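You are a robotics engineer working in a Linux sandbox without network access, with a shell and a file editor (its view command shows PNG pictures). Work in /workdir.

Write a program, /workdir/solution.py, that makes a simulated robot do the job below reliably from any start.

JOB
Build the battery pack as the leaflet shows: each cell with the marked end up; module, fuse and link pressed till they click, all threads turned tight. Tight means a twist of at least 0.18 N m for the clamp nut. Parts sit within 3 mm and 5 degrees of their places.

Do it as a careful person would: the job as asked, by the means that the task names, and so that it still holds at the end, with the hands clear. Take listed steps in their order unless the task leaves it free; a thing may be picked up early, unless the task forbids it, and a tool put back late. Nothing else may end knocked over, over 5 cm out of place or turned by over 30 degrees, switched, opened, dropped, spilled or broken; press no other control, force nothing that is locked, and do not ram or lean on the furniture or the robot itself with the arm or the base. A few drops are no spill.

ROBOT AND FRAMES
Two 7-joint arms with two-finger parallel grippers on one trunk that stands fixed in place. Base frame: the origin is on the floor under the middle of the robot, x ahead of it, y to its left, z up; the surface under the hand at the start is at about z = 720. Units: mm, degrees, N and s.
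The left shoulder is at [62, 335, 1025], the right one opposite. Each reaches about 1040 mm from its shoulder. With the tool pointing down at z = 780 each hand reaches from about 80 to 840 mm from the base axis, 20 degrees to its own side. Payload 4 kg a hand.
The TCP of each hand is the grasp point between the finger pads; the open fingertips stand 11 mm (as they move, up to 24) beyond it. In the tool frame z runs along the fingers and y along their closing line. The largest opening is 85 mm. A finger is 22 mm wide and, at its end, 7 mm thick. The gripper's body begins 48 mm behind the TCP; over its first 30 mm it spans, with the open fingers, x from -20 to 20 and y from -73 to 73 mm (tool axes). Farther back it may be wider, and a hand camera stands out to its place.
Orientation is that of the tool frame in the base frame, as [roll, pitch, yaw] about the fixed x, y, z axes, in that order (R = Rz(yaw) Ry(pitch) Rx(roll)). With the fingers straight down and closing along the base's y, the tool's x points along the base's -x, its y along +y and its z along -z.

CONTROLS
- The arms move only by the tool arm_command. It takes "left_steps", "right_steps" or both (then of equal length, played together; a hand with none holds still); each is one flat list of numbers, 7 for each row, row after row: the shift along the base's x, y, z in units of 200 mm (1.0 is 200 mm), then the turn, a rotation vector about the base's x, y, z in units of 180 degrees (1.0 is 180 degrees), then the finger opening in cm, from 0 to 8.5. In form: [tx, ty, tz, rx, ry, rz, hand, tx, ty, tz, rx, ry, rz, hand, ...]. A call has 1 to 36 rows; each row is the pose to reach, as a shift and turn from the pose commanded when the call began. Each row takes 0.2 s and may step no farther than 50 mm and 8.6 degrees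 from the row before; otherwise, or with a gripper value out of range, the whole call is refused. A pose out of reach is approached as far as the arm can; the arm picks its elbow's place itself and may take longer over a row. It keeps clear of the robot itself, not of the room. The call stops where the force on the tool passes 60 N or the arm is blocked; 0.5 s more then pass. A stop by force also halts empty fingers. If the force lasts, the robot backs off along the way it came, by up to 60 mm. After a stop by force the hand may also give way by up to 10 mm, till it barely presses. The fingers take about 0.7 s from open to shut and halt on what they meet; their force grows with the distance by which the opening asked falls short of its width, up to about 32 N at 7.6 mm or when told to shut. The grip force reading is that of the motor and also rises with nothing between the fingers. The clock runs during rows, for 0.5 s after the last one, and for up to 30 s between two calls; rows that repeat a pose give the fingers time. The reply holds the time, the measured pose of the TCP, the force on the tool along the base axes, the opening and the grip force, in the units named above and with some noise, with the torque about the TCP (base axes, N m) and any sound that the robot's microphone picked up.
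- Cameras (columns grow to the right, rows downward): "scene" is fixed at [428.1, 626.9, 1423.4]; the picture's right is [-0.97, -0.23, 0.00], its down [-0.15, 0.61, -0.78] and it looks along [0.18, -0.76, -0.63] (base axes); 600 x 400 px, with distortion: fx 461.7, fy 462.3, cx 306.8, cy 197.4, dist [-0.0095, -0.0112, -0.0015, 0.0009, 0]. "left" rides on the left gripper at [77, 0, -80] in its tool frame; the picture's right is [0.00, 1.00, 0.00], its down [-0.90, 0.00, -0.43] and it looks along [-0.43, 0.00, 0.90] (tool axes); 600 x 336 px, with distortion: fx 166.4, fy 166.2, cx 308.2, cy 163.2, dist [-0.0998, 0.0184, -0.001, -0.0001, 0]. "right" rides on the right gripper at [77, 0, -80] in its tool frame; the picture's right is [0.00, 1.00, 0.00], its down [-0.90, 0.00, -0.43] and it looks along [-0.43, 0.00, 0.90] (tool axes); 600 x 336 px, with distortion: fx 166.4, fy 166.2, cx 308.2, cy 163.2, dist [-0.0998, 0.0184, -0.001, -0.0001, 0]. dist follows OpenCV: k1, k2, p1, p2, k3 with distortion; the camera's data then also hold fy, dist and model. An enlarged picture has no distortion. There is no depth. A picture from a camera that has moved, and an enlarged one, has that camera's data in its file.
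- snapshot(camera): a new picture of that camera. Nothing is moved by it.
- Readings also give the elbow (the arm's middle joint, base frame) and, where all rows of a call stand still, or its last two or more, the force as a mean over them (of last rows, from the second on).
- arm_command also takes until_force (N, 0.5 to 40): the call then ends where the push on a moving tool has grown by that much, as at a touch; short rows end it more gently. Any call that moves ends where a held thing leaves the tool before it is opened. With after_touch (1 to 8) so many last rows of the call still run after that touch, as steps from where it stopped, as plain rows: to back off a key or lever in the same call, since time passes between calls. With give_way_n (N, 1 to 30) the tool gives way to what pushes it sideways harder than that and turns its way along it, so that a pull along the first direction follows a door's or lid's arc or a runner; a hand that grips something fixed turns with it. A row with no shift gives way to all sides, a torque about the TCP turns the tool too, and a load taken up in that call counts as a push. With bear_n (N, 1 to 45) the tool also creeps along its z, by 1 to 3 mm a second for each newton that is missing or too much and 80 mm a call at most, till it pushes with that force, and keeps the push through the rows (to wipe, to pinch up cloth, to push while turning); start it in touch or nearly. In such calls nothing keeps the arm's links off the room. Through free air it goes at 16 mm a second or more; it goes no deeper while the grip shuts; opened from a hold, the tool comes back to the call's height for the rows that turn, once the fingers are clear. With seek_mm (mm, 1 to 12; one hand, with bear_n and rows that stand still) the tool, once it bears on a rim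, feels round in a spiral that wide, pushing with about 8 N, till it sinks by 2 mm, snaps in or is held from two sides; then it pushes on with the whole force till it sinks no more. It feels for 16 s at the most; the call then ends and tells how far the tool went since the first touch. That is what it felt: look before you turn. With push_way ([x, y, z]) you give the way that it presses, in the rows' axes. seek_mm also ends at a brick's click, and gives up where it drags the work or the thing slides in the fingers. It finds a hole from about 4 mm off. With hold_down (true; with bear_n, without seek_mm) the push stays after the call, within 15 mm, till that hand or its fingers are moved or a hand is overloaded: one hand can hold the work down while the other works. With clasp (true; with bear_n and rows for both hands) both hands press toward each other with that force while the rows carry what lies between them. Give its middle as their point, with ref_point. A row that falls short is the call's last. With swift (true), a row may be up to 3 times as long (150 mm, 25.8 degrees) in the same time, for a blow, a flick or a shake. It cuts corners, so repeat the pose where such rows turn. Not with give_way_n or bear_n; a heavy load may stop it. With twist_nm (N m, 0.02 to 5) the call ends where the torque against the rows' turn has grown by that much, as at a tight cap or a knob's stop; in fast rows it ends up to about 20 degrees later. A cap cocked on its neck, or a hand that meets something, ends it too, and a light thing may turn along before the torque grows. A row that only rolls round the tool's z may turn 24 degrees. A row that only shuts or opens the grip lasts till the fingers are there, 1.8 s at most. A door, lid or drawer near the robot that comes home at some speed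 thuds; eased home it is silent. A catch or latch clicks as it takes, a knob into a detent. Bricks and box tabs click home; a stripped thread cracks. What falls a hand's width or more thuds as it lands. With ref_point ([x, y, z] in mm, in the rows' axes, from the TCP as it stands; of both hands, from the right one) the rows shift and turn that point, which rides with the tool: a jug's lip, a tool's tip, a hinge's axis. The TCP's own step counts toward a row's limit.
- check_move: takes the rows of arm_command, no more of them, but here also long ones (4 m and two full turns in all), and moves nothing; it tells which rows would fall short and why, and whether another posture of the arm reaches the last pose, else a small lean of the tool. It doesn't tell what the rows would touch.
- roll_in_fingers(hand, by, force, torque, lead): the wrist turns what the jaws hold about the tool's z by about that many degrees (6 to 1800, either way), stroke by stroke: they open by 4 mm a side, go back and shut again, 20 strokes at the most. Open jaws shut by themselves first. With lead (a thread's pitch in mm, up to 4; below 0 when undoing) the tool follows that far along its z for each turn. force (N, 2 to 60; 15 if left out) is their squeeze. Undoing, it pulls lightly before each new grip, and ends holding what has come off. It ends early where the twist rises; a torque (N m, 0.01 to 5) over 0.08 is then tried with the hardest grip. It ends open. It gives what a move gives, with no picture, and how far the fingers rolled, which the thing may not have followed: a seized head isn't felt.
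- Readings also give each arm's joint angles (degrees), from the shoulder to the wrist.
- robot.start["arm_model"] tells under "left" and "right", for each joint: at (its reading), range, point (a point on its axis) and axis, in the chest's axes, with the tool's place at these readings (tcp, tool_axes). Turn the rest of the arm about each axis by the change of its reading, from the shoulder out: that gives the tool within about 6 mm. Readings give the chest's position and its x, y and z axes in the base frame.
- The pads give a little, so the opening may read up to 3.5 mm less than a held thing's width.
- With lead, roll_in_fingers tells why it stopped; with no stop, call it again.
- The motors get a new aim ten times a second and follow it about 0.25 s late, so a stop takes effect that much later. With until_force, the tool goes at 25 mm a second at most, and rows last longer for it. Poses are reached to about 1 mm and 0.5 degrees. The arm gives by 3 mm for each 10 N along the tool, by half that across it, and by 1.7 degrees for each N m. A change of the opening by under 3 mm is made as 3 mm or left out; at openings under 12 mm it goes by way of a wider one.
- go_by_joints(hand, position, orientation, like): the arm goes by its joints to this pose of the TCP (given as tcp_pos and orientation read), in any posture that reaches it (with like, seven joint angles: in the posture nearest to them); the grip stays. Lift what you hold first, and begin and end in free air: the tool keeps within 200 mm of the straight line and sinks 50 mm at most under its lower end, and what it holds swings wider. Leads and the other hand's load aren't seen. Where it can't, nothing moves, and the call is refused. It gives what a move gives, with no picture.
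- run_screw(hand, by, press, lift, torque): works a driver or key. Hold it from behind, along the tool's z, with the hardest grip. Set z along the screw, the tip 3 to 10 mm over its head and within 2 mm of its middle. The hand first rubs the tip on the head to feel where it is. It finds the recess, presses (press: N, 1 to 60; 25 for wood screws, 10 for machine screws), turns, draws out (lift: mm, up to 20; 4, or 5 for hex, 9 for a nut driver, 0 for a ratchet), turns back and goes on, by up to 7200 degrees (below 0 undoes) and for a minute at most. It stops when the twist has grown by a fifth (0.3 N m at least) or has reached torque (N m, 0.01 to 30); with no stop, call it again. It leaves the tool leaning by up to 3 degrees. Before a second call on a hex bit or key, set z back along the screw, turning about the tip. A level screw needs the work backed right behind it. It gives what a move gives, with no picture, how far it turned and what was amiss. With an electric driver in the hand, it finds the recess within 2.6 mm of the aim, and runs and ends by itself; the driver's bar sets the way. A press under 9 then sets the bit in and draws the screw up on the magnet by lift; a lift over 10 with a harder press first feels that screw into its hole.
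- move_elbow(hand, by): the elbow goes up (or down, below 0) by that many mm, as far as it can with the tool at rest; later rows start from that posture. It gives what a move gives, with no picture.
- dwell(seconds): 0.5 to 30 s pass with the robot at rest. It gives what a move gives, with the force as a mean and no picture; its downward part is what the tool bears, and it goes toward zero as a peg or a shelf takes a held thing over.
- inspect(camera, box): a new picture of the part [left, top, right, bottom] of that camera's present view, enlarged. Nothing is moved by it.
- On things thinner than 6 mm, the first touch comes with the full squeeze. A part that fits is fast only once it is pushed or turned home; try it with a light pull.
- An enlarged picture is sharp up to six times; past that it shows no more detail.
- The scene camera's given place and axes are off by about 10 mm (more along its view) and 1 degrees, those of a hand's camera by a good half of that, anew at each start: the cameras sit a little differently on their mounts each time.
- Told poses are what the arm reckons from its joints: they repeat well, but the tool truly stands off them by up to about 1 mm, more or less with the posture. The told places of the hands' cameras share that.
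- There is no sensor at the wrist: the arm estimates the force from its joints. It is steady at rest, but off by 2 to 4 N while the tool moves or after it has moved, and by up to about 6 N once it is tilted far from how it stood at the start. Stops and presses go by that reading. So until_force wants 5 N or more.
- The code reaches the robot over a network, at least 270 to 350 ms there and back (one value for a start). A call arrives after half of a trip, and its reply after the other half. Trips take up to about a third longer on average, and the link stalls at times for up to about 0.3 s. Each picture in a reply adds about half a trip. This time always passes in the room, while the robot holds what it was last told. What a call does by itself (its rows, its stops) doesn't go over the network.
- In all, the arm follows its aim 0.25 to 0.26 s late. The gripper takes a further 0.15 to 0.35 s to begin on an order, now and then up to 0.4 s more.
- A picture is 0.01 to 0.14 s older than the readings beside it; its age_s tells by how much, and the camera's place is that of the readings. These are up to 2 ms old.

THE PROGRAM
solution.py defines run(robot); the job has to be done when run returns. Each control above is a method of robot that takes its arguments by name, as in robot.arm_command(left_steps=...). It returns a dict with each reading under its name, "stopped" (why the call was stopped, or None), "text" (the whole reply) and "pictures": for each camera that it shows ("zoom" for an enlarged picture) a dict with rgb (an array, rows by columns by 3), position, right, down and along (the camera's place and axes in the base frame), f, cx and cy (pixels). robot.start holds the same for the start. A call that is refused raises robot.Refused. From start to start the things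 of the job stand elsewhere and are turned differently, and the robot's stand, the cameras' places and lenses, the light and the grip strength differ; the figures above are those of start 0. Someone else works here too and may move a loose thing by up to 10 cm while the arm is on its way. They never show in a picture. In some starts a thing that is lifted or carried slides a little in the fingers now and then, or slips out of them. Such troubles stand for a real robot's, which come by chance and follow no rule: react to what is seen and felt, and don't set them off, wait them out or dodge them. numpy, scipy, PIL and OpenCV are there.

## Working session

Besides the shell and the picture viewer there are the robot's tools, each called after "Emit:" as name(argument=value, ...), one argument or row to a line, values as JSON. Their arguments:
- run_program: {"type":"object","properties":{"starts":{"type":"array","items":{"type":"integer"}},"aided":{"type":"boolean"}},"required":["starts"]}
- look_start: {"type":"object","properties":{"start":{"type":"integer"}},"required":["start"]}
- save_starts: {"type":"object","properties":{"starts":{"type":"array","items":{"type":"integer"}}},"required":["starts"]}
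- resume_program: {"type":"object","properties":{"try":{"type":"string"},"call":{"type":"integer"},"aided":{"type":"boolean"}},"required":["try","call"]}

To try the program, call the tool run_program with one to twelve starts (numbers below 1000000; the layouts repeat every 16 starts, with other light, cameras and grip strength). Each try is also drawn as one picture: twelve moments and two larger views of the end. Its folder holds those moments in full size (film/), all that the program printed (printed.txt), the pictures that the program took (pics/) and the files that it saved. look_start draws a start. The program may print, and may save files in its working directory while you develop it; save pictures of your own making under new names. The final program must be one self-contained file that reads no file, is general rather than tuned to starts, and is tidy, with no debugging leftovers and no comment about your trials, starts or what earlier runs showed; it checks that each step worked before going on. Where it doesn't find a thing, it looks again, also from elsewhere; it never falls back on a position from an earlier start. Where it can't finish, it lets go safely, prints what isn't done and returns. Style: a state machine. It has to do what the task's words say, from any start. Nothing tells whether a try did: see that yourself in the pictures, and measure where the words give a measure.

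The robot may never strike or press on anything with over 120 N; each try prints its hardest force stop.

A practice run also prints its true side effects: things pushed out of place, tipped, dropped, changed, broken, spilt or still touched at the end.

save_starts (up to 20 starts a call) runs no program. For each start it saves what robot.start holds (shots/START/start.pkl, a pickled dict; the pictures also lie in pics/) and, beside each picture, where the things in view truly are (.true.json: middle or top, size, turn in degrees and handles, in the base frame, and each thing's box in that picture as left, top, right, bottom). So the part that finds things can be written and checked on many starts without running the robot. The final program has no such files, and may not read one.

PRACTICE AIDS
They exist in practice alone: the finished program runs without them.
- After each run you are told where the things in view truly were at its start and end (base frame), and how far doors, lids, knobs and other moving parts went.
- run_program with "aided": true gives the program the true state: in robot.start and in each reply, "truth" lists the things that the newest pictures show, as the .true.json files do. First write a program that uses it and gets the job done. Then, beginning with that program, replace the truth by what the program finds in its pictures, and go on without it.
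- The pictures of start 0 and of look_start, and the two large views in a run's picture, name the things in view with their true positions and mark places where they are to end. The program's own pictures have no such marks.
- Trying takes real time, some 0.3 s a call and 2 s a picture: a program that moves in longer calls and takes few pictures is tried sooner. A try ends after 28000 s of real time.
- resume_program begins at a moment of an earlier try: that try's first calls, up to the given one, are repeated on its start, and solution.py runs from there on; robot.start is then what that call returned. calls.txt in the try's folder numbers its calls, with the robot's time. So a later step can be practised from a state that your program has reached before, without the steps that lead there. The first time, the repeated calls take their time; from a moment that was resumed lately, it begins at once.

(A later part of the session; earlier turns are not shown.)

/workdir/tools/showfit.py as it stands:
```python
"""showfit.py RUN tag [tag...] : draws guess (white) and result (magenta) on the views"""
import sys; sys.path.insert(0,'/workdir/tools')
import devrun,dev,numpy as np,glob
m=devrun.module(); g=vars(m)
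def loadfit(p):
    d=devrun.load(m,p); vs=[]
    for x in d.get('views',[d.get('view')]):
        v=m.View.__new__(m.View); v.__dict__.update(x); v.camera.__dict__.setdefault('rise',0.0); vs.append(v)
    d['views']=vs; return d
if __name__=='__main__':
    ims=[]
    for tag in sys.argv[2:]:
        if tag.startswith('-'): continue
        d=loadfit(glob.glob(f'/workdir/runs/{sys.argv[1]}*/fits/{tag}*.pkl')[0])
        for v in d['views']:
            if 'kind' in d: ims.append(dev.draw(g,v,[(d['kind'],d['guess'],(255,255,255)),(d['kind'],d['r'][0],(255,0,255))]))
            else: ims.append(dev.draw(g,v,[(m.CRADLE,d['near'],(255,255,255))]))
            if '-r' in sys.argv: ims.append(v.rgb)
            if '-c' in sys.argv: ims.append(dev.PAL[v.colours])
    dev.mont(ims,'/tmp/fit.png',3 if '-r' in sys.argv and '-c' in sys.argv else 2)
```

Emit:
run_program(
  starts=[432,433,434,436,437,438,439,440,443,444,445,447],
  aided=true,
)

```text
start 432: the program ran to its end; ended at 1883 s after 745 calls; force stops 0; side effects: none; picture: runs/041_start432/film.png
truly, at the start (base frame, mm): pack cradle middle [727.0, -100.0, 765.0], turned -95.0 degrees; pack cell middle [618.0, 236.0, 752.0], turned 120.0 degrees; pack cell middle [771.0, 178.0, 752.0], turned -130.0 degrees; pack cell middle [546.0, 215.0, 752.0], turned -146.0 degrees; pack cell middle [715.0, 173.0, 758.0], turned -90.0 degrees; pack cell middle [613.0, 99.0, 752.0], turned 98.0 degrees; pack cell middle [715.0, 127.0, 758.0], turned -90.0 degrees; pack cell middle [588.0, 152.0, 752.0], turned -79.0 degrees; pack cell middle [772.0, 80.0, 752.0], turned 18.0 degrees; cell clamp middle [635.0, -100.0, 726.0], turned -90.0 degrees; contact strip middle [593.0, -80.0,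 733.0], turned 90.0 degrees; clamp nut middle [545.0, -262.0, 727.0], turned -126.0 degrees; clamp nut middle [649.0, -423.0, 727.0], turned -107.0 degrees; guard module middle [774.0, -475.0, 729.0], turned 175.0 degrees; pack fuse middle [648.0, -316.0, 724.0], turned 73.0 degrees; arming link middle [578.0, -448.0, 726.0], turned 50.0 degrees
truly, at the end (base frame, mm): pack cradle middle [642.0, -82.0, 765.0], turned -94.0 degrees; pack cell middle [661.0, -95.0, 764.0], turned 145.0 degrees; pack cell middle [656.0, -167.0, 764.0], turned -39.0 degrees; pack cell middle [659.0, -119.0, 764.0], turned -9.0 degrees; pack cell middle [663.0, -71.0, 764.0], turned -63.0 degrees; pack cell middle [668.0, 0.0, 764.0], turned 167.0 degrees; pack cell middle [666.0, -23.0, 764.0], turned -66.0 degrees; pack cell middle [664.0, -47.0, 764.0], turned -130.0 degrees; pack cell middle [658.0, -143.0, 764.0], turned -45.0 degrees; cell clamp middle [662.0, -84.0, 793.0], turned -94.0 degrees; contact strip middle [662.0, -84.0, 805.0], turned 86.0 degrees; clamp nut middle [669.0, 24.0, 810.0], turned 93.0 degrees; clamp nut middle [654.0, -190.0, 810.0], turned -118.0 degrees; guard module middle [619.0, -20.0, 742.0], turned -94.0 degrees; pack fuse middle [614.0, -92.0, 749.0], turned 86.0 degrees; arming link middle [610.0, -155.0, 750.0], turned 86.0 degrees
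Setback in fetch: the fingers shut to 0 mm, not to 24 mm
The battery pack is built.

start 433: the program ran to its end; ended at 1809 s after 723 calls; force stops 0; side effects: none; picture: runs/041_start433/film.png
truly, at the start (base frame, mm): pack cradle middle [697.0, -71.0, 765.0], turned -88.0 degrees; pack cell middle [526.0, 252.0, 752.0], turned 63.0 degrees; pack cell middle [719.0, 263.0, 752.0], turned 41.0 degrees; pack cell middle [494.0, 183.0, 752.0], turned 112.0 degrees; pack cell middle [665.0, 223.0, 758.0], turned -90.0 degrees; pack cell middle [538.0, 159.0, 752.0], turned 21.0 degrees; pack cell middle [665.0, 177.0, 758.0], turned -90.0 degrees; pack cell middle [542.0, -205.0, 752.0], turned -18.0 degrees; pack cell middle [715.0, 158.0, 752.0], turned 10.0 degrees; cell clamp middle [585.0, -50.0, 726.0], turned -90.0 degrees; contact strip middle [542.0, 14.0, 738.0], turned 105.0 degrees; clamp nut middle [722.0, -289.0, 727.0], turned 66.0 degrees; clamp nut middle [496.0, -230.0, 727.0], turned -17.0 degrees; guard module middle [587.0, -384.0, 729.0], turned 176.0 degrees; pack fuse middle [598.0, -206.0, 724.0], turned -23.0 degrees; arming link middle [491.0, -164.0, 726.0], turned 31.0 degrees
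truly, at the end (base frame, mm): pack cradle middle [674.0, -43.0, 765.0], turned -90.0 degrees; pack cell middle [694.0, -103.0, 764.0], turned 98.0 degrees; pack cell middle [694.0, -78.0, 764.0], turned 69.0 degrees; pack cell middle [694.0, -54.0, 764.0], turned 12.0 degrees; pack cell middle [694.0, 18.0, 764.0], turned 137.0 degrees; pack cell middle [694.0, -6.0, 764.0], turned -92.0 degrees; pack cell middle [694.0, -31.0, 764.0], turned 142.0 degrees; pack cell middle [694.0, 41.0, 764.0], turned 117.0 degrees; pack cell middle [694.0, -126.0, 764.0], turned 169.0 degrees; cell clamp middle [694.0, -42.0, 793.0], turned -90.0 degrees; contact strip middle [694.0, -42.0, 805.0], turned 90.0 degrees; clamp nut middle [695.0, 64.0, 810.0], turned -86.0 degrees; clamp nut middle [694.0, -150.0, 810.0], turned 140.0 degrees; guard module middle [647.0, 18.0, 742.0], turned -90.0 degrees; pack fuse middle [647.0, -55.0, 749.0], turned 90.0 degrees; arming link middle [647.0, -118.0, 750.0], turned 90.0 degrees
Setback in tighten: the right nut does not get tight
The battery pack is built.

start 434: the program ran to its end; ended at 1829 s after 995 calls; force stops 0; side effects: none; picture: runs/041_start434/film.png
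truly, at the start (base frame, mm): pack cradle middle [740.0, 0.0, 765.0], turned -90.0 degrees; pack cell middle [635.0, 364.0, 752.0], turned 20.0 degrees; pack cell middle [775.0, 344.0, 752.0], turned 59.0 degrees; pack cell middle [561.0, 203.0, 752.0], turned 141.0 degrees; pack cell middle [715.0, 273.0, 758.0], turned -90.0 degrees; pack cell middle [603.0, 262.0, 752.0], turned -129.0 degrees; pack cell middle [715.0, 227.0, 758.0], turned -90.0 degrees; pack cell middle [568.0, 160.0, 752.0], turned 141.0 degrees; pack cell middle [773.0, 165.0, 752.0], turned -95.0 degrees; cell clamp middle [650.0, -5.0, 726.0], turned -95.0 degrees; contact strip middle [547.0, 7.0, 738.0], turned -86.0 degrees; clamp nut middle [626.0, -210.0, 727.0], turned -107.0 degrees; clamp nut middle [533.0, -215.0, 727.0], turned 153.0 degrees; guard module middle [628.0, -338.0, 729.0], turned -96.0 degrees; pack fuse middle [702.0, -377.0, 724.0], turned -12.0 degrees; arming link middle [765.0, -219.0, 726.0], turned 128.0 degrees
truly, at the end (base frame, mm): pack cradle middle [675.0, 3.0, 765.0], turned -90.0 degrees; pack cell middle [696.0, -57.0, 764.0], turned -71.0 degrees; pack cell middle [695.0, -33.0, 764.0], turned -13.0 degrees; pack cell middle [695.0, 39.0, 764.0], turned -129.0 degrees; pack cell middle [695.0, 63.0, 764.0], turned 135.0 degrees; pack cell middle [696.0, -9.0, 764.0], turned 171.0 degrees; pack cell middle [695.0, 15.0, 764.0], turned -120.0 degrees; pack cell middle [695.0, 87.0, 764.0], turned 126.0 degrees; pack cell middle [696.0, -81.0, 764.0], turned -174.0 degrees; cell clamp middle [695.0, 3.0, 793.0], turned -89.0 degrees; contact strip middle [695.0, 2.0, 806.0], turned -90.0 degrees; clamp nut middle [696.0, -104.0, 811.0], turned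 147.0 degrees; clamp nut middle [692.0, 147.0, 727.0], turned -40.0 degrees; guard module middle [628.0, -338.0, 729.0], turned -96.0 degrees; pack fuse middle [702.0, -377.0, 724.0], turned -12.0 degrees; arming link middle [765.0, -219.0, 726.0], turned 128.0 degrees
Setback in check_seat: the left nut is not in its seat
Setback in check_seat: the left nut is not in its seat
Setback in choose: no way was found to hold the nut
Setback in choose: no way was found to hold the nut
Setback in choose: no way was found to hold the nut
Setback in choose: no way was found to hold the nut
Setback in choose: no way was found to hold the nut
Not done: right nut, left nut, guard module, fuse, link

start 436: the program ran to its end; ended at 1790 s after 734 calls; force stops 0; side effects: none; picture: runs/041_start436/film.png
truly, at the start (base frame, mm): pack cradle middle [745.0, -1.0, 765.0], turned -91.0 degrees; pack cell middle [540.0, 303.0, 752.0], turned 74.0 degrees; pack cell middle [770.0, 337.0, 752.0], turned -174.0 degrees; pack cell middle [585.0, 274.0, 752.0], turned -71.0 degrees; pack cell middle [710.0, 276.0, 758.0], turned -89.0 degrees; pack cell middle [549.0, 176.0, 752.0], turned 116.0 degrees; pack cell middle [711.0, 230.0, 758.0], turned -89.0 degrees; pack cell middle [608.0, 182.0, 752.0], turned 132.0 degrees; pack cell middle [774.0, 188.0, 752.0], turned -109.0 degrees; cell clamp middle [638.0, -4.0, 726.0], turned -89.0 degrees; contact strip middle [579.0, -6.0, 738.0], turned -111.0 degrees; clamp nut middle [592.0, -296.0, 727.0], turned 87.0 degrees; clamp nut middle [608.0, -233.0, 727.0], turned 50.0 degrees; guard module middle [736.0, -428.0, 729.0], turned -82.0 degrees; pack fuse middle [551.0, -205.0, 724.0], turned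 128.0 degrees; arming link middle [701.0, -427.0, 726.0], turned 91.0 degrees
truly, at the end (base frame, mm): pack cradle middle [683.0, 5.0, 765.0], turned -91.0 degrees; pack cell middle [703.0, 41.0, 764.0], turned 148.0 degrees; pack cell middle [702.0, -31.0, 764.0], turned -53.0 degrees; pack cell middle [703.0, -7.0, 764.0], turned -130.0 degrees; pack cell middle [703.0, 17.0, 764.0], turned -120.0 degrees; pack cell middle [704.0, 89.0, 764.0], turned 105.0 degrees; pack cell middle [704.0, 65.0, 764.0], turned 136.0 degrees; pack cell middle [702.0, -55.0, 764.0], turned -170.0 degrees; pack cell middle [702.0, -79.0, 764.0], turned -163.0 degrees; cell clamp middle [703.0, 5.0, 793.0], turned -91.0 degrees; contact strip middle [702.0, 5.0, 805.0], turned -91.0 degrees; clamp nut middle [702.0, -102.0, 810.0], turned 169.0 degrees; clamp nut middle [704.0, 112.0, 810.0], turned -92.0 degrees; guard module middle [657.0, 65.0, 742.0], turned -91.0 degrees; pack fuse middle [656.0, -6.0, 749.0], turned 89.0 degrees; arming link middle [655.0, -70.0, 750.0], turned 90.0 degrees
Setback in tighten: the right nut does not get tight
The battery pack is built.

start 437: the program ran to its end; ended at 1231 s after 717 calls; force stops 0; side effects: none; picture: runs/041_start437/film.png
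truly, at the start (base frame, mm): pack cradle middle [730.0, -120.0, 765.0], turned -92.0 degrees; pack cell middle [610.0, 246.0, 752.0], turned -156.0 degrees; pack cell middle [772.0, 192.0, 752.0], turned -142.0 degrees; pack cell middle [542.0, 169.0, 752.0], turned 173.0 degrees; pack cell middle [715.0, 173.0, 758.0], turned -90.0 degrees; pack cell middle [597.0, 120.0, 752.0], turned -107.0 degrees; pack cell middle [715.0, 127.0, 758.0], turned -90.0 degrees; pack cell middle [554.0, 113.0, 752.0], turned 100.0 degrees; pack cell middle [776.0, 41.0, 752.0], turned 161.0 degrees; cell clamp middle [635.0, -100.0, 726.0], turned -90.0 degrees; contact strip middle [594.0, -105.0, 738.0], turned 79.0 degrees; clamp nut middle [666.0, -376.0, 727.0], turned -127.0 degrees; clamp nut middle [511.0, -99.0, 727.0], turned -130.0 degrees; guard module middle [539.0, -393.0, 729.0], turned -80.0 degrees; pack fuse middle [596.0, -314.0, 724.0], turned 71.0 degrees; arming link middle [633.0, -261.0, 726.0], turned 109.0 degrees
truly, at the end (base frame, mm): pack cradle middle [730.0, -117.0, 765.0], turned -92.0 degrees; pack cell middle [749.0, -154.0, 764.0], turned 145.0 degrees; pack cell middle [803.0, 237.0, 729.0], turned -177.0 degrees; pack cell middle [748.0, -178.0, 764.0], turned 110.0 degrees; pack cell middle [750.0, -106.0, 764.0], turned -62.0 degrees; pack cell middle [751.0, -82.0, 764.0], turned -136.0 degrees; pack cell middle [752.0, -58.0, 764.0], turned -61.0 degrees; pack cell middle [752.0, -34.0, 764.0], turned 83.0 degrees; pack cell middle [749.0, -130.0, 764.0], turned 159.0 degrees; cell clamp middle [635.0, -100.0, 726.0], turned -90.0 degrees; contact strip middle [594.0, -105.0, 738.0], turned 79.0 degrees; clamp nut middle [666.0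, -376.0, 727.0], turned -127.0 degrees; clamp nut middle [511.0, -99.0, 727.0], turned -130.0 degrees; guard module middle [539.0, -393.0, 729.0], turned -80.0 degrees; pack fuse middle [596.0, -314.0, 724.0], turned 71.0 degrees; arming link middle [633.0, -261.0, 726.0], turned 109.0 degrees
Setback in fetch: the left arm was held up: stopped in row 6 (left hand): the held thing left the tool; the commanded pose is now the measured one
Setback in choose: no way was found to hold the cell
Setback in choose: no way was found to hold the cell
Setback in choose: no way was found to hold the cell
Setback in choose: no way was found to hold the cell
Setback in choose: no way was found to hold the cell
Setback in choose: no way was found to hold the cell
Not done: cell 8 (minus up), clamp, contact strip, right nut, left nut, guard module, fuse, link

start 438: the program ran to its end; ended at 1659 s after 630 calls; force stops 0; side effects: none; picture: runs/041_start438/film.png
truly, at the start (base frame, mm): pack cradle middle [731.0, 85.0, 765.0], turned -89.0 degrees; pack cell middle [559.0, 329.0, 752.0], turned -148.0 degrees; pack cell middle [776.0, 438.0, 752.0], turned -122.0 degrees; pack cell middle [581.0, 420.0, 752.0], turned -151.0 degrees; pack cell middle [711.0, 353.0, 758.0], turned -91.0 degrees; pack cell middle [602.0, 317.0, 752.0], turned 117.0 degrees; pack cell middle [710.0, 307.0, 758.0], turned -91.0 degrees; pack cell middle [547.0, 258.0, 752.0], turned 81.0 degrees; pack cell middle [778.0, 245.0, 752.0], turned -109.0 degrees; cell clamp middle [635.0, 100.0, 726.0], turned -90.0 degrees; contact strip middle [569.0, 113.0, 734.0], turned -116.0 degrees; clamp nut middle [759.0, -270.0, 727.0], turned 168.0 degrees; clamp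 nut middle [642.0, -124.0, 727.0], turned 84.0 degrees; guard module middle [616.0, -57.0, 729.0], turned 38.0 degrees; pack fuse middle [554.0, -58.0, 724.0], turned -21.0 degrees; arming link middle [594.0, -194.0, 726.0], turned 25.0 degrees
truly, at the end (base frame, mm): pack cradle middle [655.0, 71.0, 765.0], turned -90.0 degrees; pack cell middle [674.0, 107.0, 764.0], turned -37.0 degrees; pack cell middle [675.0, 35.0, 764.0], turned -86.0 degrees; pack cell middle [675.0, 59.0, 764.0], turned -71.0 degrees; pack cell middle [675.0, 83.0, 764.0], turned 150.0 degrees; pack cell middle [675.0, 11.0, 764.0], turned 163.0 degrees; pack cell middle [674.0, 131.0, 764.0], turned -144.0 degrees; pack cell middle [674.0, 155.0, 764.0], turned 37.0 degrees; pack cell middle [675.0, -13.0, 764.0], turned -147.0 degrees; cell clamp middle [675.0, 70.0, 793.0], turned -90.0 degrees; contact strip middle [674.0, 71.0, 805.0], turned -90.0 degrees; clamp nut middle [674.0, 178.0, 810.0], turned 86.0 degrees; clamp nut middle [675.0, -36.0, 810.0], turned 48.0 degrees; guard module middle [627.0, 130.0, 742.0], turned -89.0 degrees; pack fuse middle [628.0, 58.0, 749.0], turned 90.0 degrees; arming link middle [628.0, -4.0, 750.0], turned 90.0 degrees
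Setback in insert: the contact strip met something over its seat
The battery pack is built.

start 439: the program ran to its end; ended at 1829 s after 691 calls; force stops 0; side effects: none; picture: runs/041_start439/film.png
truly, at the start (base frame, mm): pack cradle middle [744.0, -9.0, 765.0], turned -94.0 degrees; pack cell middle [596.0, 329.0, 752.0], turned 41.0 degrees; pack cell middle [770.0, 339.0, 752.0], turned -51.0 degrees; pack cell middle [563.0, 245.0, 752.0], turned -36.0 degrees; pack cell middle [714.0, 275.0, 758.0], turned -87.0 degrees; pack cell middle [666.0, 226.0, 758.0], turned -87.0 degrees; pack cell middle [716.0, 229.0, 758.0], turned -87.0 degrees; pack cell middle [604.0, 199.0, 752.0], turned 72.0 degrees; pack cell middle [779.0, 168.0, 752.0], turned 29.0 degrees; cell clamp middle [659.0, -32.0, 726.0], turned -90.0 degrees; contact strip middle [570.0, 32.0, 739.0], turned -73.0 degrees; clamp nut middle [646.0, -351.0, 727.0], turned 134.0 degrees; clamp nut middle [623.0, -259.0, 727.0], turned 149.0 degrees; guard module middle [622.0, -197.0, 729.0], turned 3.0 degrees; pack fuse middle [553.0, -219.0, 724.0], turned -42.0 degrees; arming link middle [597.0, -120.0, 726.0], turned 55.0 degrees
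truly, at the end (base frame, mm): pack cradle middle [687.0, 22.0, 765.0], turned -92.0 degrees; pack cell middle [708.0, 58.0, 764.0], turned -24.0 degrees; pack cell middle [706.0, -14.0, 764.0], turned -171.0 degrees; pack cell middle [705.0, -39.0, 764.0], turned 53.0 degrees; pack cell middle [708.0, 81.0, 764.0], turned 148.0 degrees; pack cell middle [706.0, 10.0, 764.0], turned -136.0 degrees; pack cell middle [707.0, 34.0, 764.0], turned -76.0 degrees; pack cell middle [709.0, 105.0, 764.0], turned 55.0 degrees; pack cell middle [704.0, -63.0, 764.0], turned 10.0 degrees; cell clamp middle [707.0, 21.0, 793.0], turned -92.0 degrees; contact strip middle [707.0, 22.0, 805.0], turned -92.0 degrees; clamp nut middle [710.0, 128.0, 810.0], turned 123.0 degrees; clamp nut middle [704.0, -86.0, 810.0], turned 98.0 degrees; guard module middle [662.0, 82.0, 743.0], turned -92.0 degrees; pack fuse middle [660.0, 11.0, 749.0], turned 88.0 degrees; arming link middle [658.0, -52.0, 750.0], turned 88.0 degrees
Setback in work_in: the left nut stopped 4.3 mm over its seat
Setback in work_in: the guard module stopped 5.6 mm over its seat
The battery pack is built.

start 440: the program ran to its end; ended at 2071 s after 825 calls; force stops 0; side effects: none; picture: runs/041_start440/film.png
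truly, at the start (base frame, mm): pack cradle middle [731.0, -66.0, 765.0], turned -94.0 degrees; pack cell middle [532.0, 197.0, 752.0], turned -81.0 degrees; pack cell middle [786.0, 285.0, 752.0], turned -58.0 degrees; pack cell middle [606.0, 108.0, 752.0], turned -164.0 degrees; pack cell middle [715.0, 223.0, 758.0], turned -90.0 degrees; pack cell middle [559.0, 121.0, 752.0], turned -33.0 degrees; pack cell middle [715.0, 177.0, 758.0], turned -90.0 degrees; pack cell middle [598.0, 200.0, 752.0], turned 78.0 degrees; pack cell middle [778.0, 84.0, 752.0], turned -69.0 degrees; cell clamp middle [635.0, -50.0, 726.0], turned -90.0 degrees; contact strip middle [544.0, -245.0, 728.0], turned -81.0 degrees; clamp nut middle [517.0, 4.0, 727.0], turned -50.0 degrees; clamp nut middle [660.0, -365.0, 727.0], turned 93.0 degrees; guard module middle [771.0, -323.0, 729.0], turned -164.0 degrees; pack fuse middle [651.0, -239.0, 724.0], turned -102.0 degrees; arming link middle [723.0, -428.0, 726.0], turned -166.0 degrees
truly, at the end (base frame, mm): pack cradle middle [655.0, -26.0, 765.0], turned -100.0 degrees; pack cell middle [664.0, -88.0, 764.0], turned -42.0 degrees; pack cell middle [668.0, -65.0, 764.0], turned 168.0 degrees; pack cell middle [672.0, -41.0, 764.0], turned 167.0 degrees; pack cell middle [677.0, -17.0, 764.0], turned -50.0 degrees; pack cell middle [689.0, 54.0, 764.0], turned -56.0 degrees; pack cell middle [685.0, 30.0, 764.0], turned -84.0 degrees; pack cell middle [681.0, 6.0, 764.0], turned 142.0 degrees; pack cell middle [660.0, -112.0, 764.0], turned 105.0 degrees; cell clamp middle [674.0, -30.0, 793.0], turned -100.0 degrees; contact strip middle [674.0, -30.0, 805.0], turned 80.0 degrees; clamp nut middle [656.0, -135.0,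 810.0], turned 55.0 degrees; clamp nut middle [693.0, 76.0, 810.0], turned 115.0 degrees; guard module middle [638.0, 38.0, 742.0], turned -100.0 degrees; pack fuse middle [626.0, -33.0, 749.0], turned 80.0 degrees; arming link middle [615.0, -95.0, 750.0], turned 82.0 degrees
Setback in fetch: the right arm was held up: stopped in row 5 (right hand): the held thing left the tool; the commanded pose is now the measured one
Setback in insert: the right arm was held up: stopped in row 1 (right hand): the held thing left the tool; the commanded pose is now the measured one
The battery pack is built.

start 443: the program ran to its end; ended at 1885 s after 969 calls; force stops 0; side effects: none; picture: runs/041_start443/film.png
truly, at the start (base frame, mm): pack cradle middle [684.0, -115.0, 765.0], turned -91.0 degrees; pack cell middle [492.0, 239.0, 752.0], turned 3.0 degrees; pack cell middle [714.0, 145.0, 752.0], turned 162.0 degrees; pack cell middle [503.0, 158.0, 752.0], turned -17.0 degrees; pack cell middle [665.0, 173.0, 758.0], turned -90.0 degrees; pack cell middle [541.0, 129.0, 752.0], turned 161.0 degrees; pack cell middle [665.0, 127.0, 758.0], turned -90.0 degrees; pack cell middle [585.0, 18.0, 752.0], turned -48.0 degrees; pack cell middle [710.0, 49.0, 752.0], turned -95.0 degrees; cell clamp middle [593.0, -156.0, 726.0], turned -82.0 degrees; contact strip middle [544.0, -134.0, 734.0], turned -86.0 degrees; clamp nut middle [494.0, -429.0, 727.0], turned -172.0 degrees; clamp nut middle [514.0, 29.0, 727.0], turned -13.0 degrees; guard module middle [478.0, -268.0, 729.0], turned -78.0 degrees; pack fuse middle [585.0, -385.0, 724.0], turned 52.0 degrees; arming link middle [595.0, -448.0, 726.0], turned -29.0 degrees
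truly, at the end (base frame, mm): pack cradle middle [642.0, -90.0, 765.0], turned -91.0 degrees; pack cell middle [662.0, -126.0, 764.0], turned 71.0 degrees; pack cell middle [661.0, -174.0, 764.0], turned 16.0 degrees; pack cell middle [661.0, -150.0, 764.0], turned -108.0 degrees; pack cell middle [662.0, -78.0, 764.0], turned -16.0 degrees; pack cell middle [663.0, -54.0, 764.0], turned 115.0 degrees; pack cell middle [663.0, -30.0, 764.0], turned -47.0 degrees; pack cell middle [664.0, -6.0, 764.0], turned -49.0 degrees; pack cell middle [662.0, -102.0, 764.0], turned -111.0 degrees; cell clamp middle [663.0, -90.0, 793.0], turned -91.0 degrees; contact strip middle [662.0, -91.0, 806.0], turned -91.0 degrees; clamp nut middle [625.0, 12.0, 739.0], turned -67.0 degrees; clamp nut middle [660.0, -197.0, 811.0], turned -154.0 degrees; guard module middle [478.0, -268.0, 729.0], turned -78.0 degrees; pack fuse middle [585.0, -385.0, 724.0], turned 52.0 degrees; arming link middle [595.0, -448.0, 726.0], turned -29.0 degrees
Setback in check_seat: the left nut is not in its seat
Setback in check_seat: the left nut is not in its seat
Setback in check_seat: the left nut is not in its seat
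Setback in check_seat: the left nut is not in its seat
Setback in check_seat: the left nut is not in its seat
Setback in check_seat: the left nut is not in its seat
Setback in check_seat: the left nut is not in its seat
Not done: right nut, left nut, guard module, fuse, link

start 444: the program ran to its end; ended at 2092 s after 843 calls; force stops 0; side effects: none; picture: runs/041_start444/film.png
truly, at the start (base frame, mm): pack cradle middle [726.0, -61.0, 765.0], turned -89.0 degrees; pack cell middle [552.0, 284.0, 752.0], turned 100.0 degrees; pack cell middle [593.0, 262.0, 752.0], turned -165.0 degrees; pack cell middle [596.0, 221.0, 752.0], turned 178.0 degrees; pack cell middle [715.0, 223.0, 758.0], turned -90.0 degrees; pack cell middle [620.0, 156.0, 752.0], turned 27.0 degrees; pack cell middle [715.0, 177.0, 758.0], turned -90.0 degrees; pack cell middle [591.0, 107.0, 752.0], turned 10.0 degrees; pack cell middle [773.0, 91.0, 752.0], turned -121.0 degrees; cell clamp middle [642.0, -78.0, 726.0], turned -92.0 degrees; contact strip middle [574.0, -57.0, 738.0], turned -100.0 degrees; clamp nut middle [595.0, -362.0, 727.0], turned 153.0 degrees; clamp nut middle [586.0, -298.0, 727.0], turned 37.0 degrees; guard module middle [669.0, -312.0, 729.0], turned 9.0 degrees; pack fuse middle [748.0, -462.0, 724.0], turned -29.0 degrees; arming link middle [717.0, -401.0, 726.0], turned 136.0 degrees
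truly, at the end (base frame, mm): pack cradle middle [678.0, 7.0, 765.0], turned -98.0 degrees; pack cell middle [693.0, -31.0, 764.0], turned -172.0 degrees; pack cell middle [696.0, -7.0, 764.0], turned -116.0 degrees; pack cell middle [703.0, 40.0, 764.0], turned -116.0 degrees; pack cell middle [707.0, 64.0, 764.0], turned -129.0 degrees; pack cell middle [689.0, -55.0, 764.0], turned -40.0 degrees; pack cell middle [700.0, 17.0, 764.0], turned -130.0 degrees; pack cell middle [710.0, 87.0, 764.0], turned 76.0 degrees; pack cell middle [686.0, -78.0, 764.0], turned 98.0 degrees; cell clamp middle [698.0, 4.0, 793.0], turned -98.0 degrees; contact strip middle [698.0, 5.0, 805.0], turned -98.0 degrees; clamp nut middle [713.0, 110.0, 810.0], turned -88.0 degrees; clamp nut middle [682.0, -101.0, 810.0], turned 141.0 degrees; guard module middle [577.0, 214.0, 729.0], turned 115.0 degrees; pack fuse middle [748.0, -462.0, 724.0], turned -29.0 degrees; arming link middle [717.0, -401.0, 726.0], turned 136.0 degrees
Setback in work_in: the guard module stopped 6.7 mm over its seat
Setback in work_in: the guard module stopped 6.0 mm over its seat
Setback in work_in: the guard module stopped 5.5 mm over its seat
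Setback in work_in: the guard module stopped 5.4 mm over its seat
Setback in work_in: the guard module stopped 5.5 mm over its seat
Setback in work_in: the guard module stopped 5.6 mm over its seat
Setback in fetch: the fingers shut to 0 mm, not to 24 mm
Not done: guard module, fuse, link

start 445: the program ran to its end; ended at 1704 s after 984 calls; force stops 0; side effects: none; picture: runs/041_start445/film.png
truly, at the start (base frame, mm): pack cradle middle [742.0, 93.0, 765.0], turned -90.0 degrees; pack cell middle [659.0, 439.0, 758.0], turned -89.0 degrees; pack cell middle [782.0, 401.0, 752.0], turned 174.0 degrees; pack cell middle [660.0, 393.0, 758.0], turned -89.0 degrees; pack cell middle [710.0, 394.0, 758.0], turned -89.0 degrees; pack cell middle [661.0, 347.0, 758.0], turned -89.0 degrees; pack cell middle [711.0, 348.0, 758.0], turned -89.0 degrees; pack cell middle [667.0, 239.0, 752.0], turned 62.0 degrees; pack cell middle [777.0, 315.0, 752.0], turned 16.0 degrees; cell clamp middle [612.0, 101.0, 726.0], turned -95.0 degrees; contact strip middle [573.0, 352.0, 728.0], turned 72.0 degrees; clamp nut middle [565.0, -216.0, 727.0], turned -169.0 degrees; clamp nut middle [625.0, -108.0, 727.0], turned 26.0 degrees; guard module middle [567.0, 24.0, 729.0], turned 32.0 degrees; pack fuse middle [757.0, -320.0, 724.0], turned -57.0 degrees; arming link middle [639.0, -202.0, 726.0], turned -153.0 degrees
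truly, at the end (base frame, mm): pack cradle middle [746.0, 97.0, 765.0], turned -89.0 degrees; pack cell middle [766.0, 85.0, 764.0], turned -164.0 degrees; pack cell middle [768.0, 13.0, 764.0], turned -125.0 degrees; pack cell middle [765.0, 133.0, 764.0], turned -55.0 degrees; pack cell middle [764.0, 157.0, 764.0], turned 149.0 degrees; pack cell middle [764.0, 181.0, 764.0], turned 6.0 degrees; pack cell middle [765.0, 109.0, 764.0], turned 138.0 degrees; pack cell middle [767.0, 37.0, 764.0], turned 15.0 degrees; pack cell middle [766.0, 61.0, 764.0], turned 90.0 degrees; cell clamp middle [766.0, 97.0, 793.0], turned -89.0 degrees; contact strip middle [573.0, 352.0, 728.0], turned 72.0 degrees; clamp nut middle [565.0, -216.0, 727.0], turned -169.0 degrees; clamp nut middle [625.0, -108.0, 727.0], turned 26.0 degrees; guard module middle [567.0, 24.0, 729.0], turned 32.0 degrees; pack fuse middle [757.0, -320.0, 724.0], turned -57.0 degrees; arming link middle [639.0, -202.0, 726.0], turned -153.0 degrees
Setback in insert: the cell 1 (plus up) met something over its seat
Setback in insert: the cell 1 (plus up) met something over its seat
Setback in insert: the cell 1 (plus up) met something over its seat
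Setback in work_in: the clamp stopped 4.2 mm over its seat
Setback in choose: no way was found to hold the contact strip
Setback in choose: no way was found to hold the contact strip
Setback in choose: no way was found to hold the contact strip
Setback in choose: no way was found to hold the contact strip
Setback in choose: no way was found to hold the contact strip
Setback in choose: no way was found to hold the contact strip
Setback in choose: no way was found to hold the contact strip
Not done: contact strip, right nut, left nut, guard module, fuse, link

start 447: the program ran to its end; ended at 1895 s after 762 calls; force stops 0; side effects: none; picture: runs/041_start447/film.png
truly, at the start (base frame, mm): pack cradle middle [744.0, -9.0, 765.0], turned -90.0 degrees; pack cell middle [542.0, 183.0, 752.0], turned -97.0 degrees; pack cell middle [775.0, 255.0, 752.0], turned 140.0 degrees; pack cell middle [659.0, 295.0, 758.0], turned -94.0 degrees; pack cell middle [709.0, 292.0, 758.0], turned -94.0 degrees; pack cell middle [538.0, 272.0, 752.0], turned -139.0 degrees; pack cell middle [706.0, 246.0, 758.0], turned -94.0 degrees; pack cell middle [596.0, 239.0, 752.0], turned -137.0 degrees; pack cell middle [697.0, 149.0, 752.0], turned 131.0 degrees; cell clamp middle [635.0, 0.0, 726.0], turned -90.0 degrees; contact strip middle [603.0, -76.0, 736.0], turned 112.0 degrees; clamp nut middle [604.0, -253.0, 727.0], turned -99.0 degrees; clamp nut middle [518.0, -108.0, 727.0], turned 8.0 degrees; guard module middle [680.0, -365.0, 729.0], turned 68.0 degrees; pack fuse middle [741.0, -380.0, 724.0], turned -163.0 degrees; arming link middle [622.0, -341.0, 726.0], turned -28.0 degrees
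truly, at the end (base frame, mm): pack cradle middle [671.0, -2.0, 765.0], turned -85.0 degrees; pack cell middle [687.0, 36.0, 764.0], turned -151.0 degrees; pack cell middle [698.0, -83.0, 764.0], turned -15.0 degrees; pack cell middle [696.0, -60.0, 764.0], turned -165.0 degrees; pack cell middle [689.0, 12.0, 764.0], turned -115.0 degrees; pack cell middle [694.0, -36.0, 764.0], turned -70.0 degrees; pack cell middle [685.0, 60.0, 764.0], turned -112.0 degrees; pack cell middle [692.0, -12.0, 764.0], turned 173.0 degrees; pack cell middle [683.0, 84.0, 764.0], turned 139.0 degrees; cell clamp middle [690.0, 0.0, 793.0], turned -85.0 degrees; contact strip middle [690.0, 0.0, 805.0], turned 95.0 degrees; clamp nut middle [700.0, -107.0, 810.0], turned -71.0 degrees; clamp nut middle [681.0, 107.0, 810.0], turned -176.0 degrees; guard module middle [638.0, 56.0, 742.0], turned -85.0 degrees; pack fuse middle [645.0, -16.0, 749.0], turned 95.0 degrees; arming link middle [650.0, -79.0, 750.0], turned 95.0 degrees
Setback in work_in: the clamp stopped 7.4 mm over its seat
Setback in insert: the clamp met something over its seat
Setback in tighten: the right nut does not get tight
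The battery pack is built.
```

```bash
cd /workdir; for r in 041_start434 041_start443; do echo == $r; python3 tools/ins.py $r 'left nut' 1 2>&1 | cut -c1-300 | tail -n +4; done
```

```text
== 041_start434
 label (8, array([-1.05, 0.91, -0.01, -0.31]))
 fit 449_o30 check_hold nut step [0.76 -0. 0.41 -0. -0. 0.] [0.68] err [-2.01 2.53 -2.25] tilt 0.1/21
 #451 l w27.1 F[1 -1 1] e[-0. -0.2 -0.4] S[-0.1 -0.2 23.7]0.1deg,y-0.1
 #452 l w27.1 F[1 -1 1] e[-0. -0.3 0.4] S[-0.1 -0.3 24.1]0.1deg,y-0.1
 #453 l {uf8} w27.1 F[1 1 2] e[0.4 -0.1 -0.] S[0.3 -0.1 5.7]0.1deg,y-0.2
 #454 l {uf8} w27.1 F[1 2 7] e[1. -0.1 3.7] S[1. -0.1 1.7]0.1deg,y-0.1
WORK_IN #454 t957
 #455 l {bear_n: 9} w27.1 F[3 -2 6] e[1.8 -1.6 1.6] S[1.9 -1.7 -0.4]0.4deg,y-0.2
 #456 l w27.1 F[1 0 2] e[0. 0. 0.] S[1.8 -1.6 -0.4]0.3deg,y-0.2
SCREW_ON #456 t959
 #457 l roll_in_fingers{by: 1548.0, force: 20, torque: 0.06, lead: 1.0} w5.5 F[2 0 2] fingers rolled: 170.0 | strokes: 2 | stopped: the grip shut on nothing
 tq [-0.16, 0.53, -0.01] []
RELEASE #458 t982
 fit 461_o31 stands_at nut step [0. 0. 0. 0. 0. 0.] [0.] err [-3.31 -1.86 -4.82] tilt 0.4/21
CHECK_SEAT #461 t986
 fit 467_o32 stands_at nut step [0. 0. 0. 0. 0. 0.] [0.] err [-3.48 1.41 -1.13] tilt 0.0/21
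 fit 467_o33 check_seat nut step [0. 0. 0. 0. 0. 0.] [0.] err [-3.48 1.41 -1.13] tilt 0.0/21
PRINT Setback in check_seat: the left nut is not in its seat
== 041_start443
 label (8, array([-1.53, 0.79, 0.01, -0.45]))
 fit 451_o28 check_hold nut step [0.95 -0.01 0.81 0. 0. 0.] [0.77] err [-2.07 2.17 -1.03] tilt 0.2/0
 #453 l w26.0 F[1 1 -1] e[0.1 0. 0.1] S[0.1 0. 24.2]0.1deg,y0.1
 #454 l w26.0 F[1 1 -1] e[0.1 -0.1 0.1] S[0.1 -0.1 24.3]0.1deg,y0.1
 #455 l {uf8} w26.0 F[0 0 1] e[0.1 -0.2 0.4] S[0.2 -0.2 6.1]0.2deg,y0.1
 #456 l {uf8} w26.0 F[0 2 7] e[0.8 -0.8 6.4] S[1. -0.8 4.4]0.5deg,y0.1
WORK_IN #456 t1013
 #457 l {rock: 8} w26.0 F[1 0 7] e[0.8 -1.1 5.2] S[1. -1.1 3.2]0.5deg,y-0.3
 #458 l {bear_n: 9, seek_mm: 4} w26.0 F[2 1 1] e[-6.3 -10.2 -4.] S[-5.8 -10.3 -5.2]0.7deg,y-0.2 the left tool went since the first touch: [-7.5, -9.2, -8.5] | STOP2: it sank and bears again, or is held from two sides
 #459 l {bear_n: 9} w26.0 F[0 2 8] e[1.1 -0.6 0.1] S[0.2 -2.6 -5.1]1.0deg,y-0.2
 #460 l w26.0 F[1 1 3] e[0.4 -0.2 0.] S[0.7 -2.8 -5.1]1.2deg,y-0.2
SCREW_ON #460 t1030
 #461 l roll_in_fingers{by: 1548.0, force: 20, torque: 0.06, lead: 1.0} w5.6 F[0 1 1] fingers rolled: 170.0 | strokes: 2 | stopped: the grip shut on nothing
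 tq [-0.29, 0.03, 0.0] [(cradle, [642, -90, 765], -91.0), (clamp, [663, -90, 793], 0), (strip, [662, -91, 806], 0), (nut, [625, 12, 739], 180), (nut, [660, -197, 811], 0)]
RELEASE #462 t1053
 fit 465_o29 stands_at nut step [-0.95 -0.51 0.12 -0.02 -0.47 0.25] [0.] err [36.45 4.89 69.2] tilt 1.7/180
CHECK_SEAT #465 t1058
 fit 471_o30 stands_at nut step [0. 0. 0. 0. 0. 0.] [0.] err [35.25 3.2 76.89] tilt 0.0/180
 fit 471_o31 check_seat nut step [0. 0. 0. 0. 0. 0.] [0.] err [35.25 3.2 76.89] tilt 0.0/180
PRINT Setback in check_seat: the left nut is not in its seat
```

```bash
cd /workdir; grep -n "left nut" runs/041_start434/log.txt | head -3; awk '/FETCH.*left nut/{f=1} f&&n++<22' runs/041_start434/log.txt | cut -c1-210; tools/py tools/showfit.py 041_start434 449_o30 2>&1 | tail -2
```

```text
427:FETCH #436 t924 nut>left nut [557.23   7.4  729.7 ] l+0/150:0.0 l+0/165:0.2
458:PRINT Setback in check_seat: the left nut is not in its seat
502:FETCH #550 t1126 nut>left nut [588.37  90.4  729.7 ] l+0/74:0.4 l+0/165:0.2
FETCH #436 t924 nut>left nut [557.23   7.4  729.7 ] l+0/150:0.0 l+0/165:0.2
  #438 t932 r  p[ 400.  -520.2 1018.2] w34.4 F[-2 -1  2] e[ 0.  -0.2 -0.2] 
  #440 t938 l  p[557.2   7.2 806.5] w33.6 F[1 0 2] e[ 0.1 -0.3 -0.4] 
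  fit 441_p20 confirm nut step [ 2.14  1.95 -0.    0.   -0.   -0.  ] [0.92 0.68] err [-0.63  2.35 -1.8 ] tilt 0.0/21
  #442 t939 l  p[559.5   8.6 791.8] w33.6 F[ 1 -1  1] e[ 0.3 -0.8 -0.1] 
  #443 t942 l {'until_force': 8} p[559.2   9.6 746.8] w33.6 F[1 0 2] e[-0.   0.2 -0.1] 
  #444 t943 l  p[559.1   9.5 747.3] w27.1 F[1 1 2] e[-0.1  0.1  0.4] 
  #445 t945 l  p[559.2   9.4 806.8] w27.1 F[2 0 1] e[-0.  -0.  -0.1] 
INSERT #445 t945
  #447 t948 l  p[573.5  32.  858.4] w27.1 F[1 0 3] e[-0.2  0.3 -0.5] S[-121.1  -78.3   24. ]0.1deg,y0.0 
  label (8, array([-1.05,  0.91, -0.01, -0.31]))
  fit 449_o30 check_hold nut step [ 0.76 -0.    0.41 -0.   -0.    0.  ] [0.68] err [-2.01  2.53 -2.25] tilt 0.1/21
  #451 t952 l  p[692.5 112.5 858.9] w27.1 F[ 1 -1  1] e[-0.  -0.2 -0.4] S[-0.1 -0.2 23.7]0.1deg,y-0.1 
  #452 t953 l  p[692.5 112.4 859.3] w27.1 F[ 1 -1  1] e[-0.  -0.3  0.4] S[-0.1 -0.3 24.1]0.1deg,y-0.1 
  #453 t955 l {'until_force': 8} p[692.9 112.6 840.9] w27.1 F[1 1 2] e[ 0.4 -0.1 -0. ] S[ 0.3 -0.1  5.7]0.1deg,y-0.2 
  #454 t957 l {'until_force': 8} p[693.5 112.6 836.9] w27.1 F[1 2 7] e[ 1.  -0.1  3.7] S[ 1.  -0.1  1.7]0.1deg,y-0.1 
WORK_IN #454 t957
  #455 t958 l {'bear_n': 9} p[694.3 111.1 834.8] w27.1 F[ 3 -2  6] e[ 1.8 -1.6  1.6] S[ 1.9 -1.7 -0.4]0.4deg,y-0.2 
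  #456 t959 l  p[694.3 111.1 834.8] w27.1 F[1 0 2] e[0. 0. 0.] S[ 1.8 -1.6 -0.4]0.3deg,y-0.2 
SCREW_ON #456 t959
  #457 t982 l roll_in_fingers{'by': 1548.0, 'force': 20, 'torque': 0.06, 'lead': 1.0} p[693.4 109.2 831.9] w5.5 F[2 0 2]  fingers rolled: 170.0 | strokes: 2 | stopped: the grip shut on nothing
    tq [-0.16, 0.53, -0.01] []
```

View /tmp/fit.png

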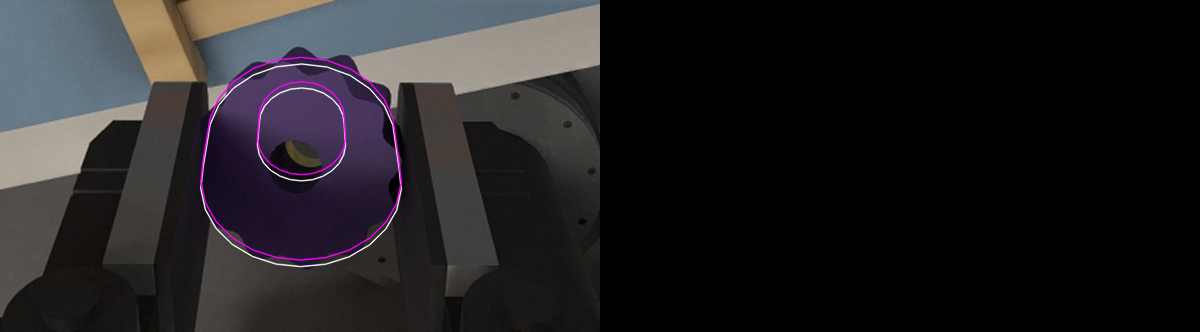

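```bash
cd /workdir; grep -n "^FETCH\|^DRAW\|^PRINT\|^EXAM" runs/041_start434/log.txt | sed -n 9,40p | cut -c1-150; grep -n "nut.*err" runs/041_start434/log.txt | cut -c1-170 | head -14
```

```text
286:EXAMINE #293 t530
291:FETCH #299 t543 clamp>clamp [648.97  -4.38 732.6 ] l-45/84:0.1 l-45/90:0.6
315:EXAMINE #322 t583
320:FETCH #328 t596 contact strip>contact strip [546.88   7.33 732.52] l-30/-176:0.1 l-30/-179:0.3
345:EXAMINE #351 t638
351:EXAMINE #359 t655
356:EXAMINE #365 t668
361:EXAMINE #371 t682
366:EXAMINE #377 t695
371:DRAW_CRADLE #383 t708 cradle>[674.26   2.58] [734.26   2.58 731.94] r+15/0:0.2 r+15/0:0.0
384:FETCH #397 t736 nut>right nut [ 625.2  -208.87  729.7 ] r+0/-165:0.0 r+0/-164:0.3
412:FETCH #422 t899 nut>[557.23   7.4 ] [ 532.65 -213.27  729.7 ] r-15/89:0.0 r-15/150:0.0
427:FETCH #436 t924 nut>left nut [557.23   7.4  729.7 ] l+0/150:0.0 l+0/165:0.2
458:PRINT Setback in check_seat: the left nut is not in its seat
496:EXAMINE #542 t1105
502:FETCH #550 t1126 nut>left nut [588.37  90.4  729.7 ] l+0/74:0.4 l+0/165:0.2
532:PRINT Setback in check_seat: the left nut is not in its seat
570:EXAMINE #654 t1301
576:PRINT Setback in choose: no way was found to hold the nut
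614:EXAMINE #737 t1427
620:PRINT Setback in choose: no way was found to hold the nut
658:EXAMINE #820 t1553
664:PRINT Setback in choose: no way was found to hold the nut
703:EXAMINE #904 t1681
709:PRINT Setback in choose: no way was found to hold the nut
747:EXAMINE #987 t1806
753:PRINT Setback in choose: no way was found to hold the nut
756:PRINT Not done: right nut, left nut, guard module, fuse, link
349:  fit 359_p13 confirm nut step [ 0.29  0.16  0.02 -0.   -0.   -0.  ] [0.92 0.75] err [-0.8   1.13  0.31] tilt 0.0/0
354:  fit 365_p14 confirm nut step [ 0.11  0.27  0.02 -0.   -0.    0.  ] [0.92 0.7 ] err [-0.35  1.73  0.34] tilt 0.0/0
386:  fit 400_p18 confirm nut step [-0.36  0.05  0.   -0.   -0.   -0.  ] [0.87 0.91] err [-1.16  1.18  0.2 ] tilt 0.0/0
394:  fit 408_o27 check_hold nut step [-0.15  0.01 -0.07  0.    0.   -0.  ] [0.92] err [-1.16  0.79 -0.2 ] tilt 0.3/0
410:  fit 422_o28 stands_at nut step [-0.09  0.42  0.34  0.21  0.15 -0.  ] [0.94] err [ 0.1  -0.38  0.63] tilt 0.3/0
414:  fit 425_p19 confirm nut step [ 0.27 -0.49 -0.    0.   -0.    0.  ] [0.93 0.87] err [-0.08  1.24  0.2 ] tilt 0.0/0
421:  fit 432_o29 check_hold nut step [ 0.49  0.    0.39 -0.    0.   -0.  ] [0.79] err [-0.23  1.54 -0.36] tilt 0.4/1
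430:  fit 441_p20 confirm nut step [ 2.14  1.95 -0.    0.   -0.   -0.  ] [0.92 0.68] err [-0.63  2.35 -1.8 ] tilt 0.0/21
438:  fit 449_o30 check_hold nut step [ 0.76 -0.    0.41 -0.   -0.    0.  ] [0.68] err [-2.01  2.53 -2.25] tilt 0.1/21
452:  fit 461_o31 stands_at nut step [0. 0. 0. 0. 0. 0.] [0.] err [-3.31 -1.86 -4.82] tilt 0.4/21
456:  fit 467_o32 stands_at nut step [0. 0. 0. 0. 0. 0.] [0.] err [-3.48  1.41 -1.13] tilt 0.0/21
457:  fit 467_o33 check_seat nut step [0. 0. 0. 0. 0. 0.] [0.] err [-3.48  1.41 -1.13] tilt 0.0/21
500:  fit 550_p21 confirm nut step [-0.7   2.74 -0.02 -0.   -0.    0.  ] [0.61 0.34] err [-108.63  -20.6   -90.18] tilt 0.0/21
504:  fit 553_p22 confirm nut step [ 0.66 -2.76 -0.01  0.   -0.    0.  ] [0.61 0.68] err [-107.97  -23.37  -89.81] tilt 0.0/21
```

```bash
cd /workdir; sed -n 412,426p runs/041_start434/log.txt | cut -c1-190; tools/py tools/showfit.py 041_start434 441_p20 553_p22 2>&1 | tail -2
```

```text
FETCH #422 t899 nut>[557.23   7.4 ] [ 532.65 -213.27  729.7 ] r-15/89:0.0 r-15/150:0.0
  #424 t903 r  p[ 532.6 -209.8  808.1] w34.4 F[-2 -1  3] e[-0.  -0.4  0.1] 
  fit 425_p19 confirm nut step [ 0.27 -0.49 -0.    0.   -0.    0.  ] [0.93 0.87] err [-0.08  1.24  0.2 ] tilt 0.0/0
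  #426 t905 r  p[ 532.5 -209.7  792.7] w34.4 F[-1  0  4] e[-0.4  0.2 -0.3] 
  #427 t908 r {'until_force': 8} p[ 533.1 -210.   747.7] w34.4 F[-3 -1  2] e[ 0.2 -0.1 -0.3] 
  #428 t909 r  p[ 533.1 -209.9  747.6] w25.6 F[-2 -2  3] e[ 0.2  0.  -0.4] 
  #429 t911 r  p[ 532.7 -209.9  808.6] w25.6 F[-1 -1  3] e[-0.2  0.   0.6] 
SET_DOWN #429 t911
  #431 t915 r  p[553.8   9.7 860.2] w25.6 F[ 0 -1  2] e[-0.1  0.4  0.4] 
  fit 432_o29 check_hold nut step [ 0.49  0.    0.39 -0.    0.   -0.  ] [0.79] err [-0.23  1.54 -0.36] tilt 0.4/1
  #433 t918 r  p[553.5   9.5 787.3] w25.6 F[0 0 2] e[ 0.  -0.1 -0.7] 
  #434 t921 r {'until_force': 6} p[554.2   9.9 751.2] w25.6 F[-2  0  3] e[0.7 0.3 4.7] stopped in row 10 (right hand): the force on the tool changed by as much as was asked; the commanded po
  #435 t922 r  p[554.2  10.  751.2] w34.4 F[-1  0  3] e[0.7 0.4 0. ] 
  #436 t924 r  p[553.4   9.9 811.6] w34.4 F[-2 -2  3] e[-0.1  0.3  0.4] 
CHOOSE #436 t924
```

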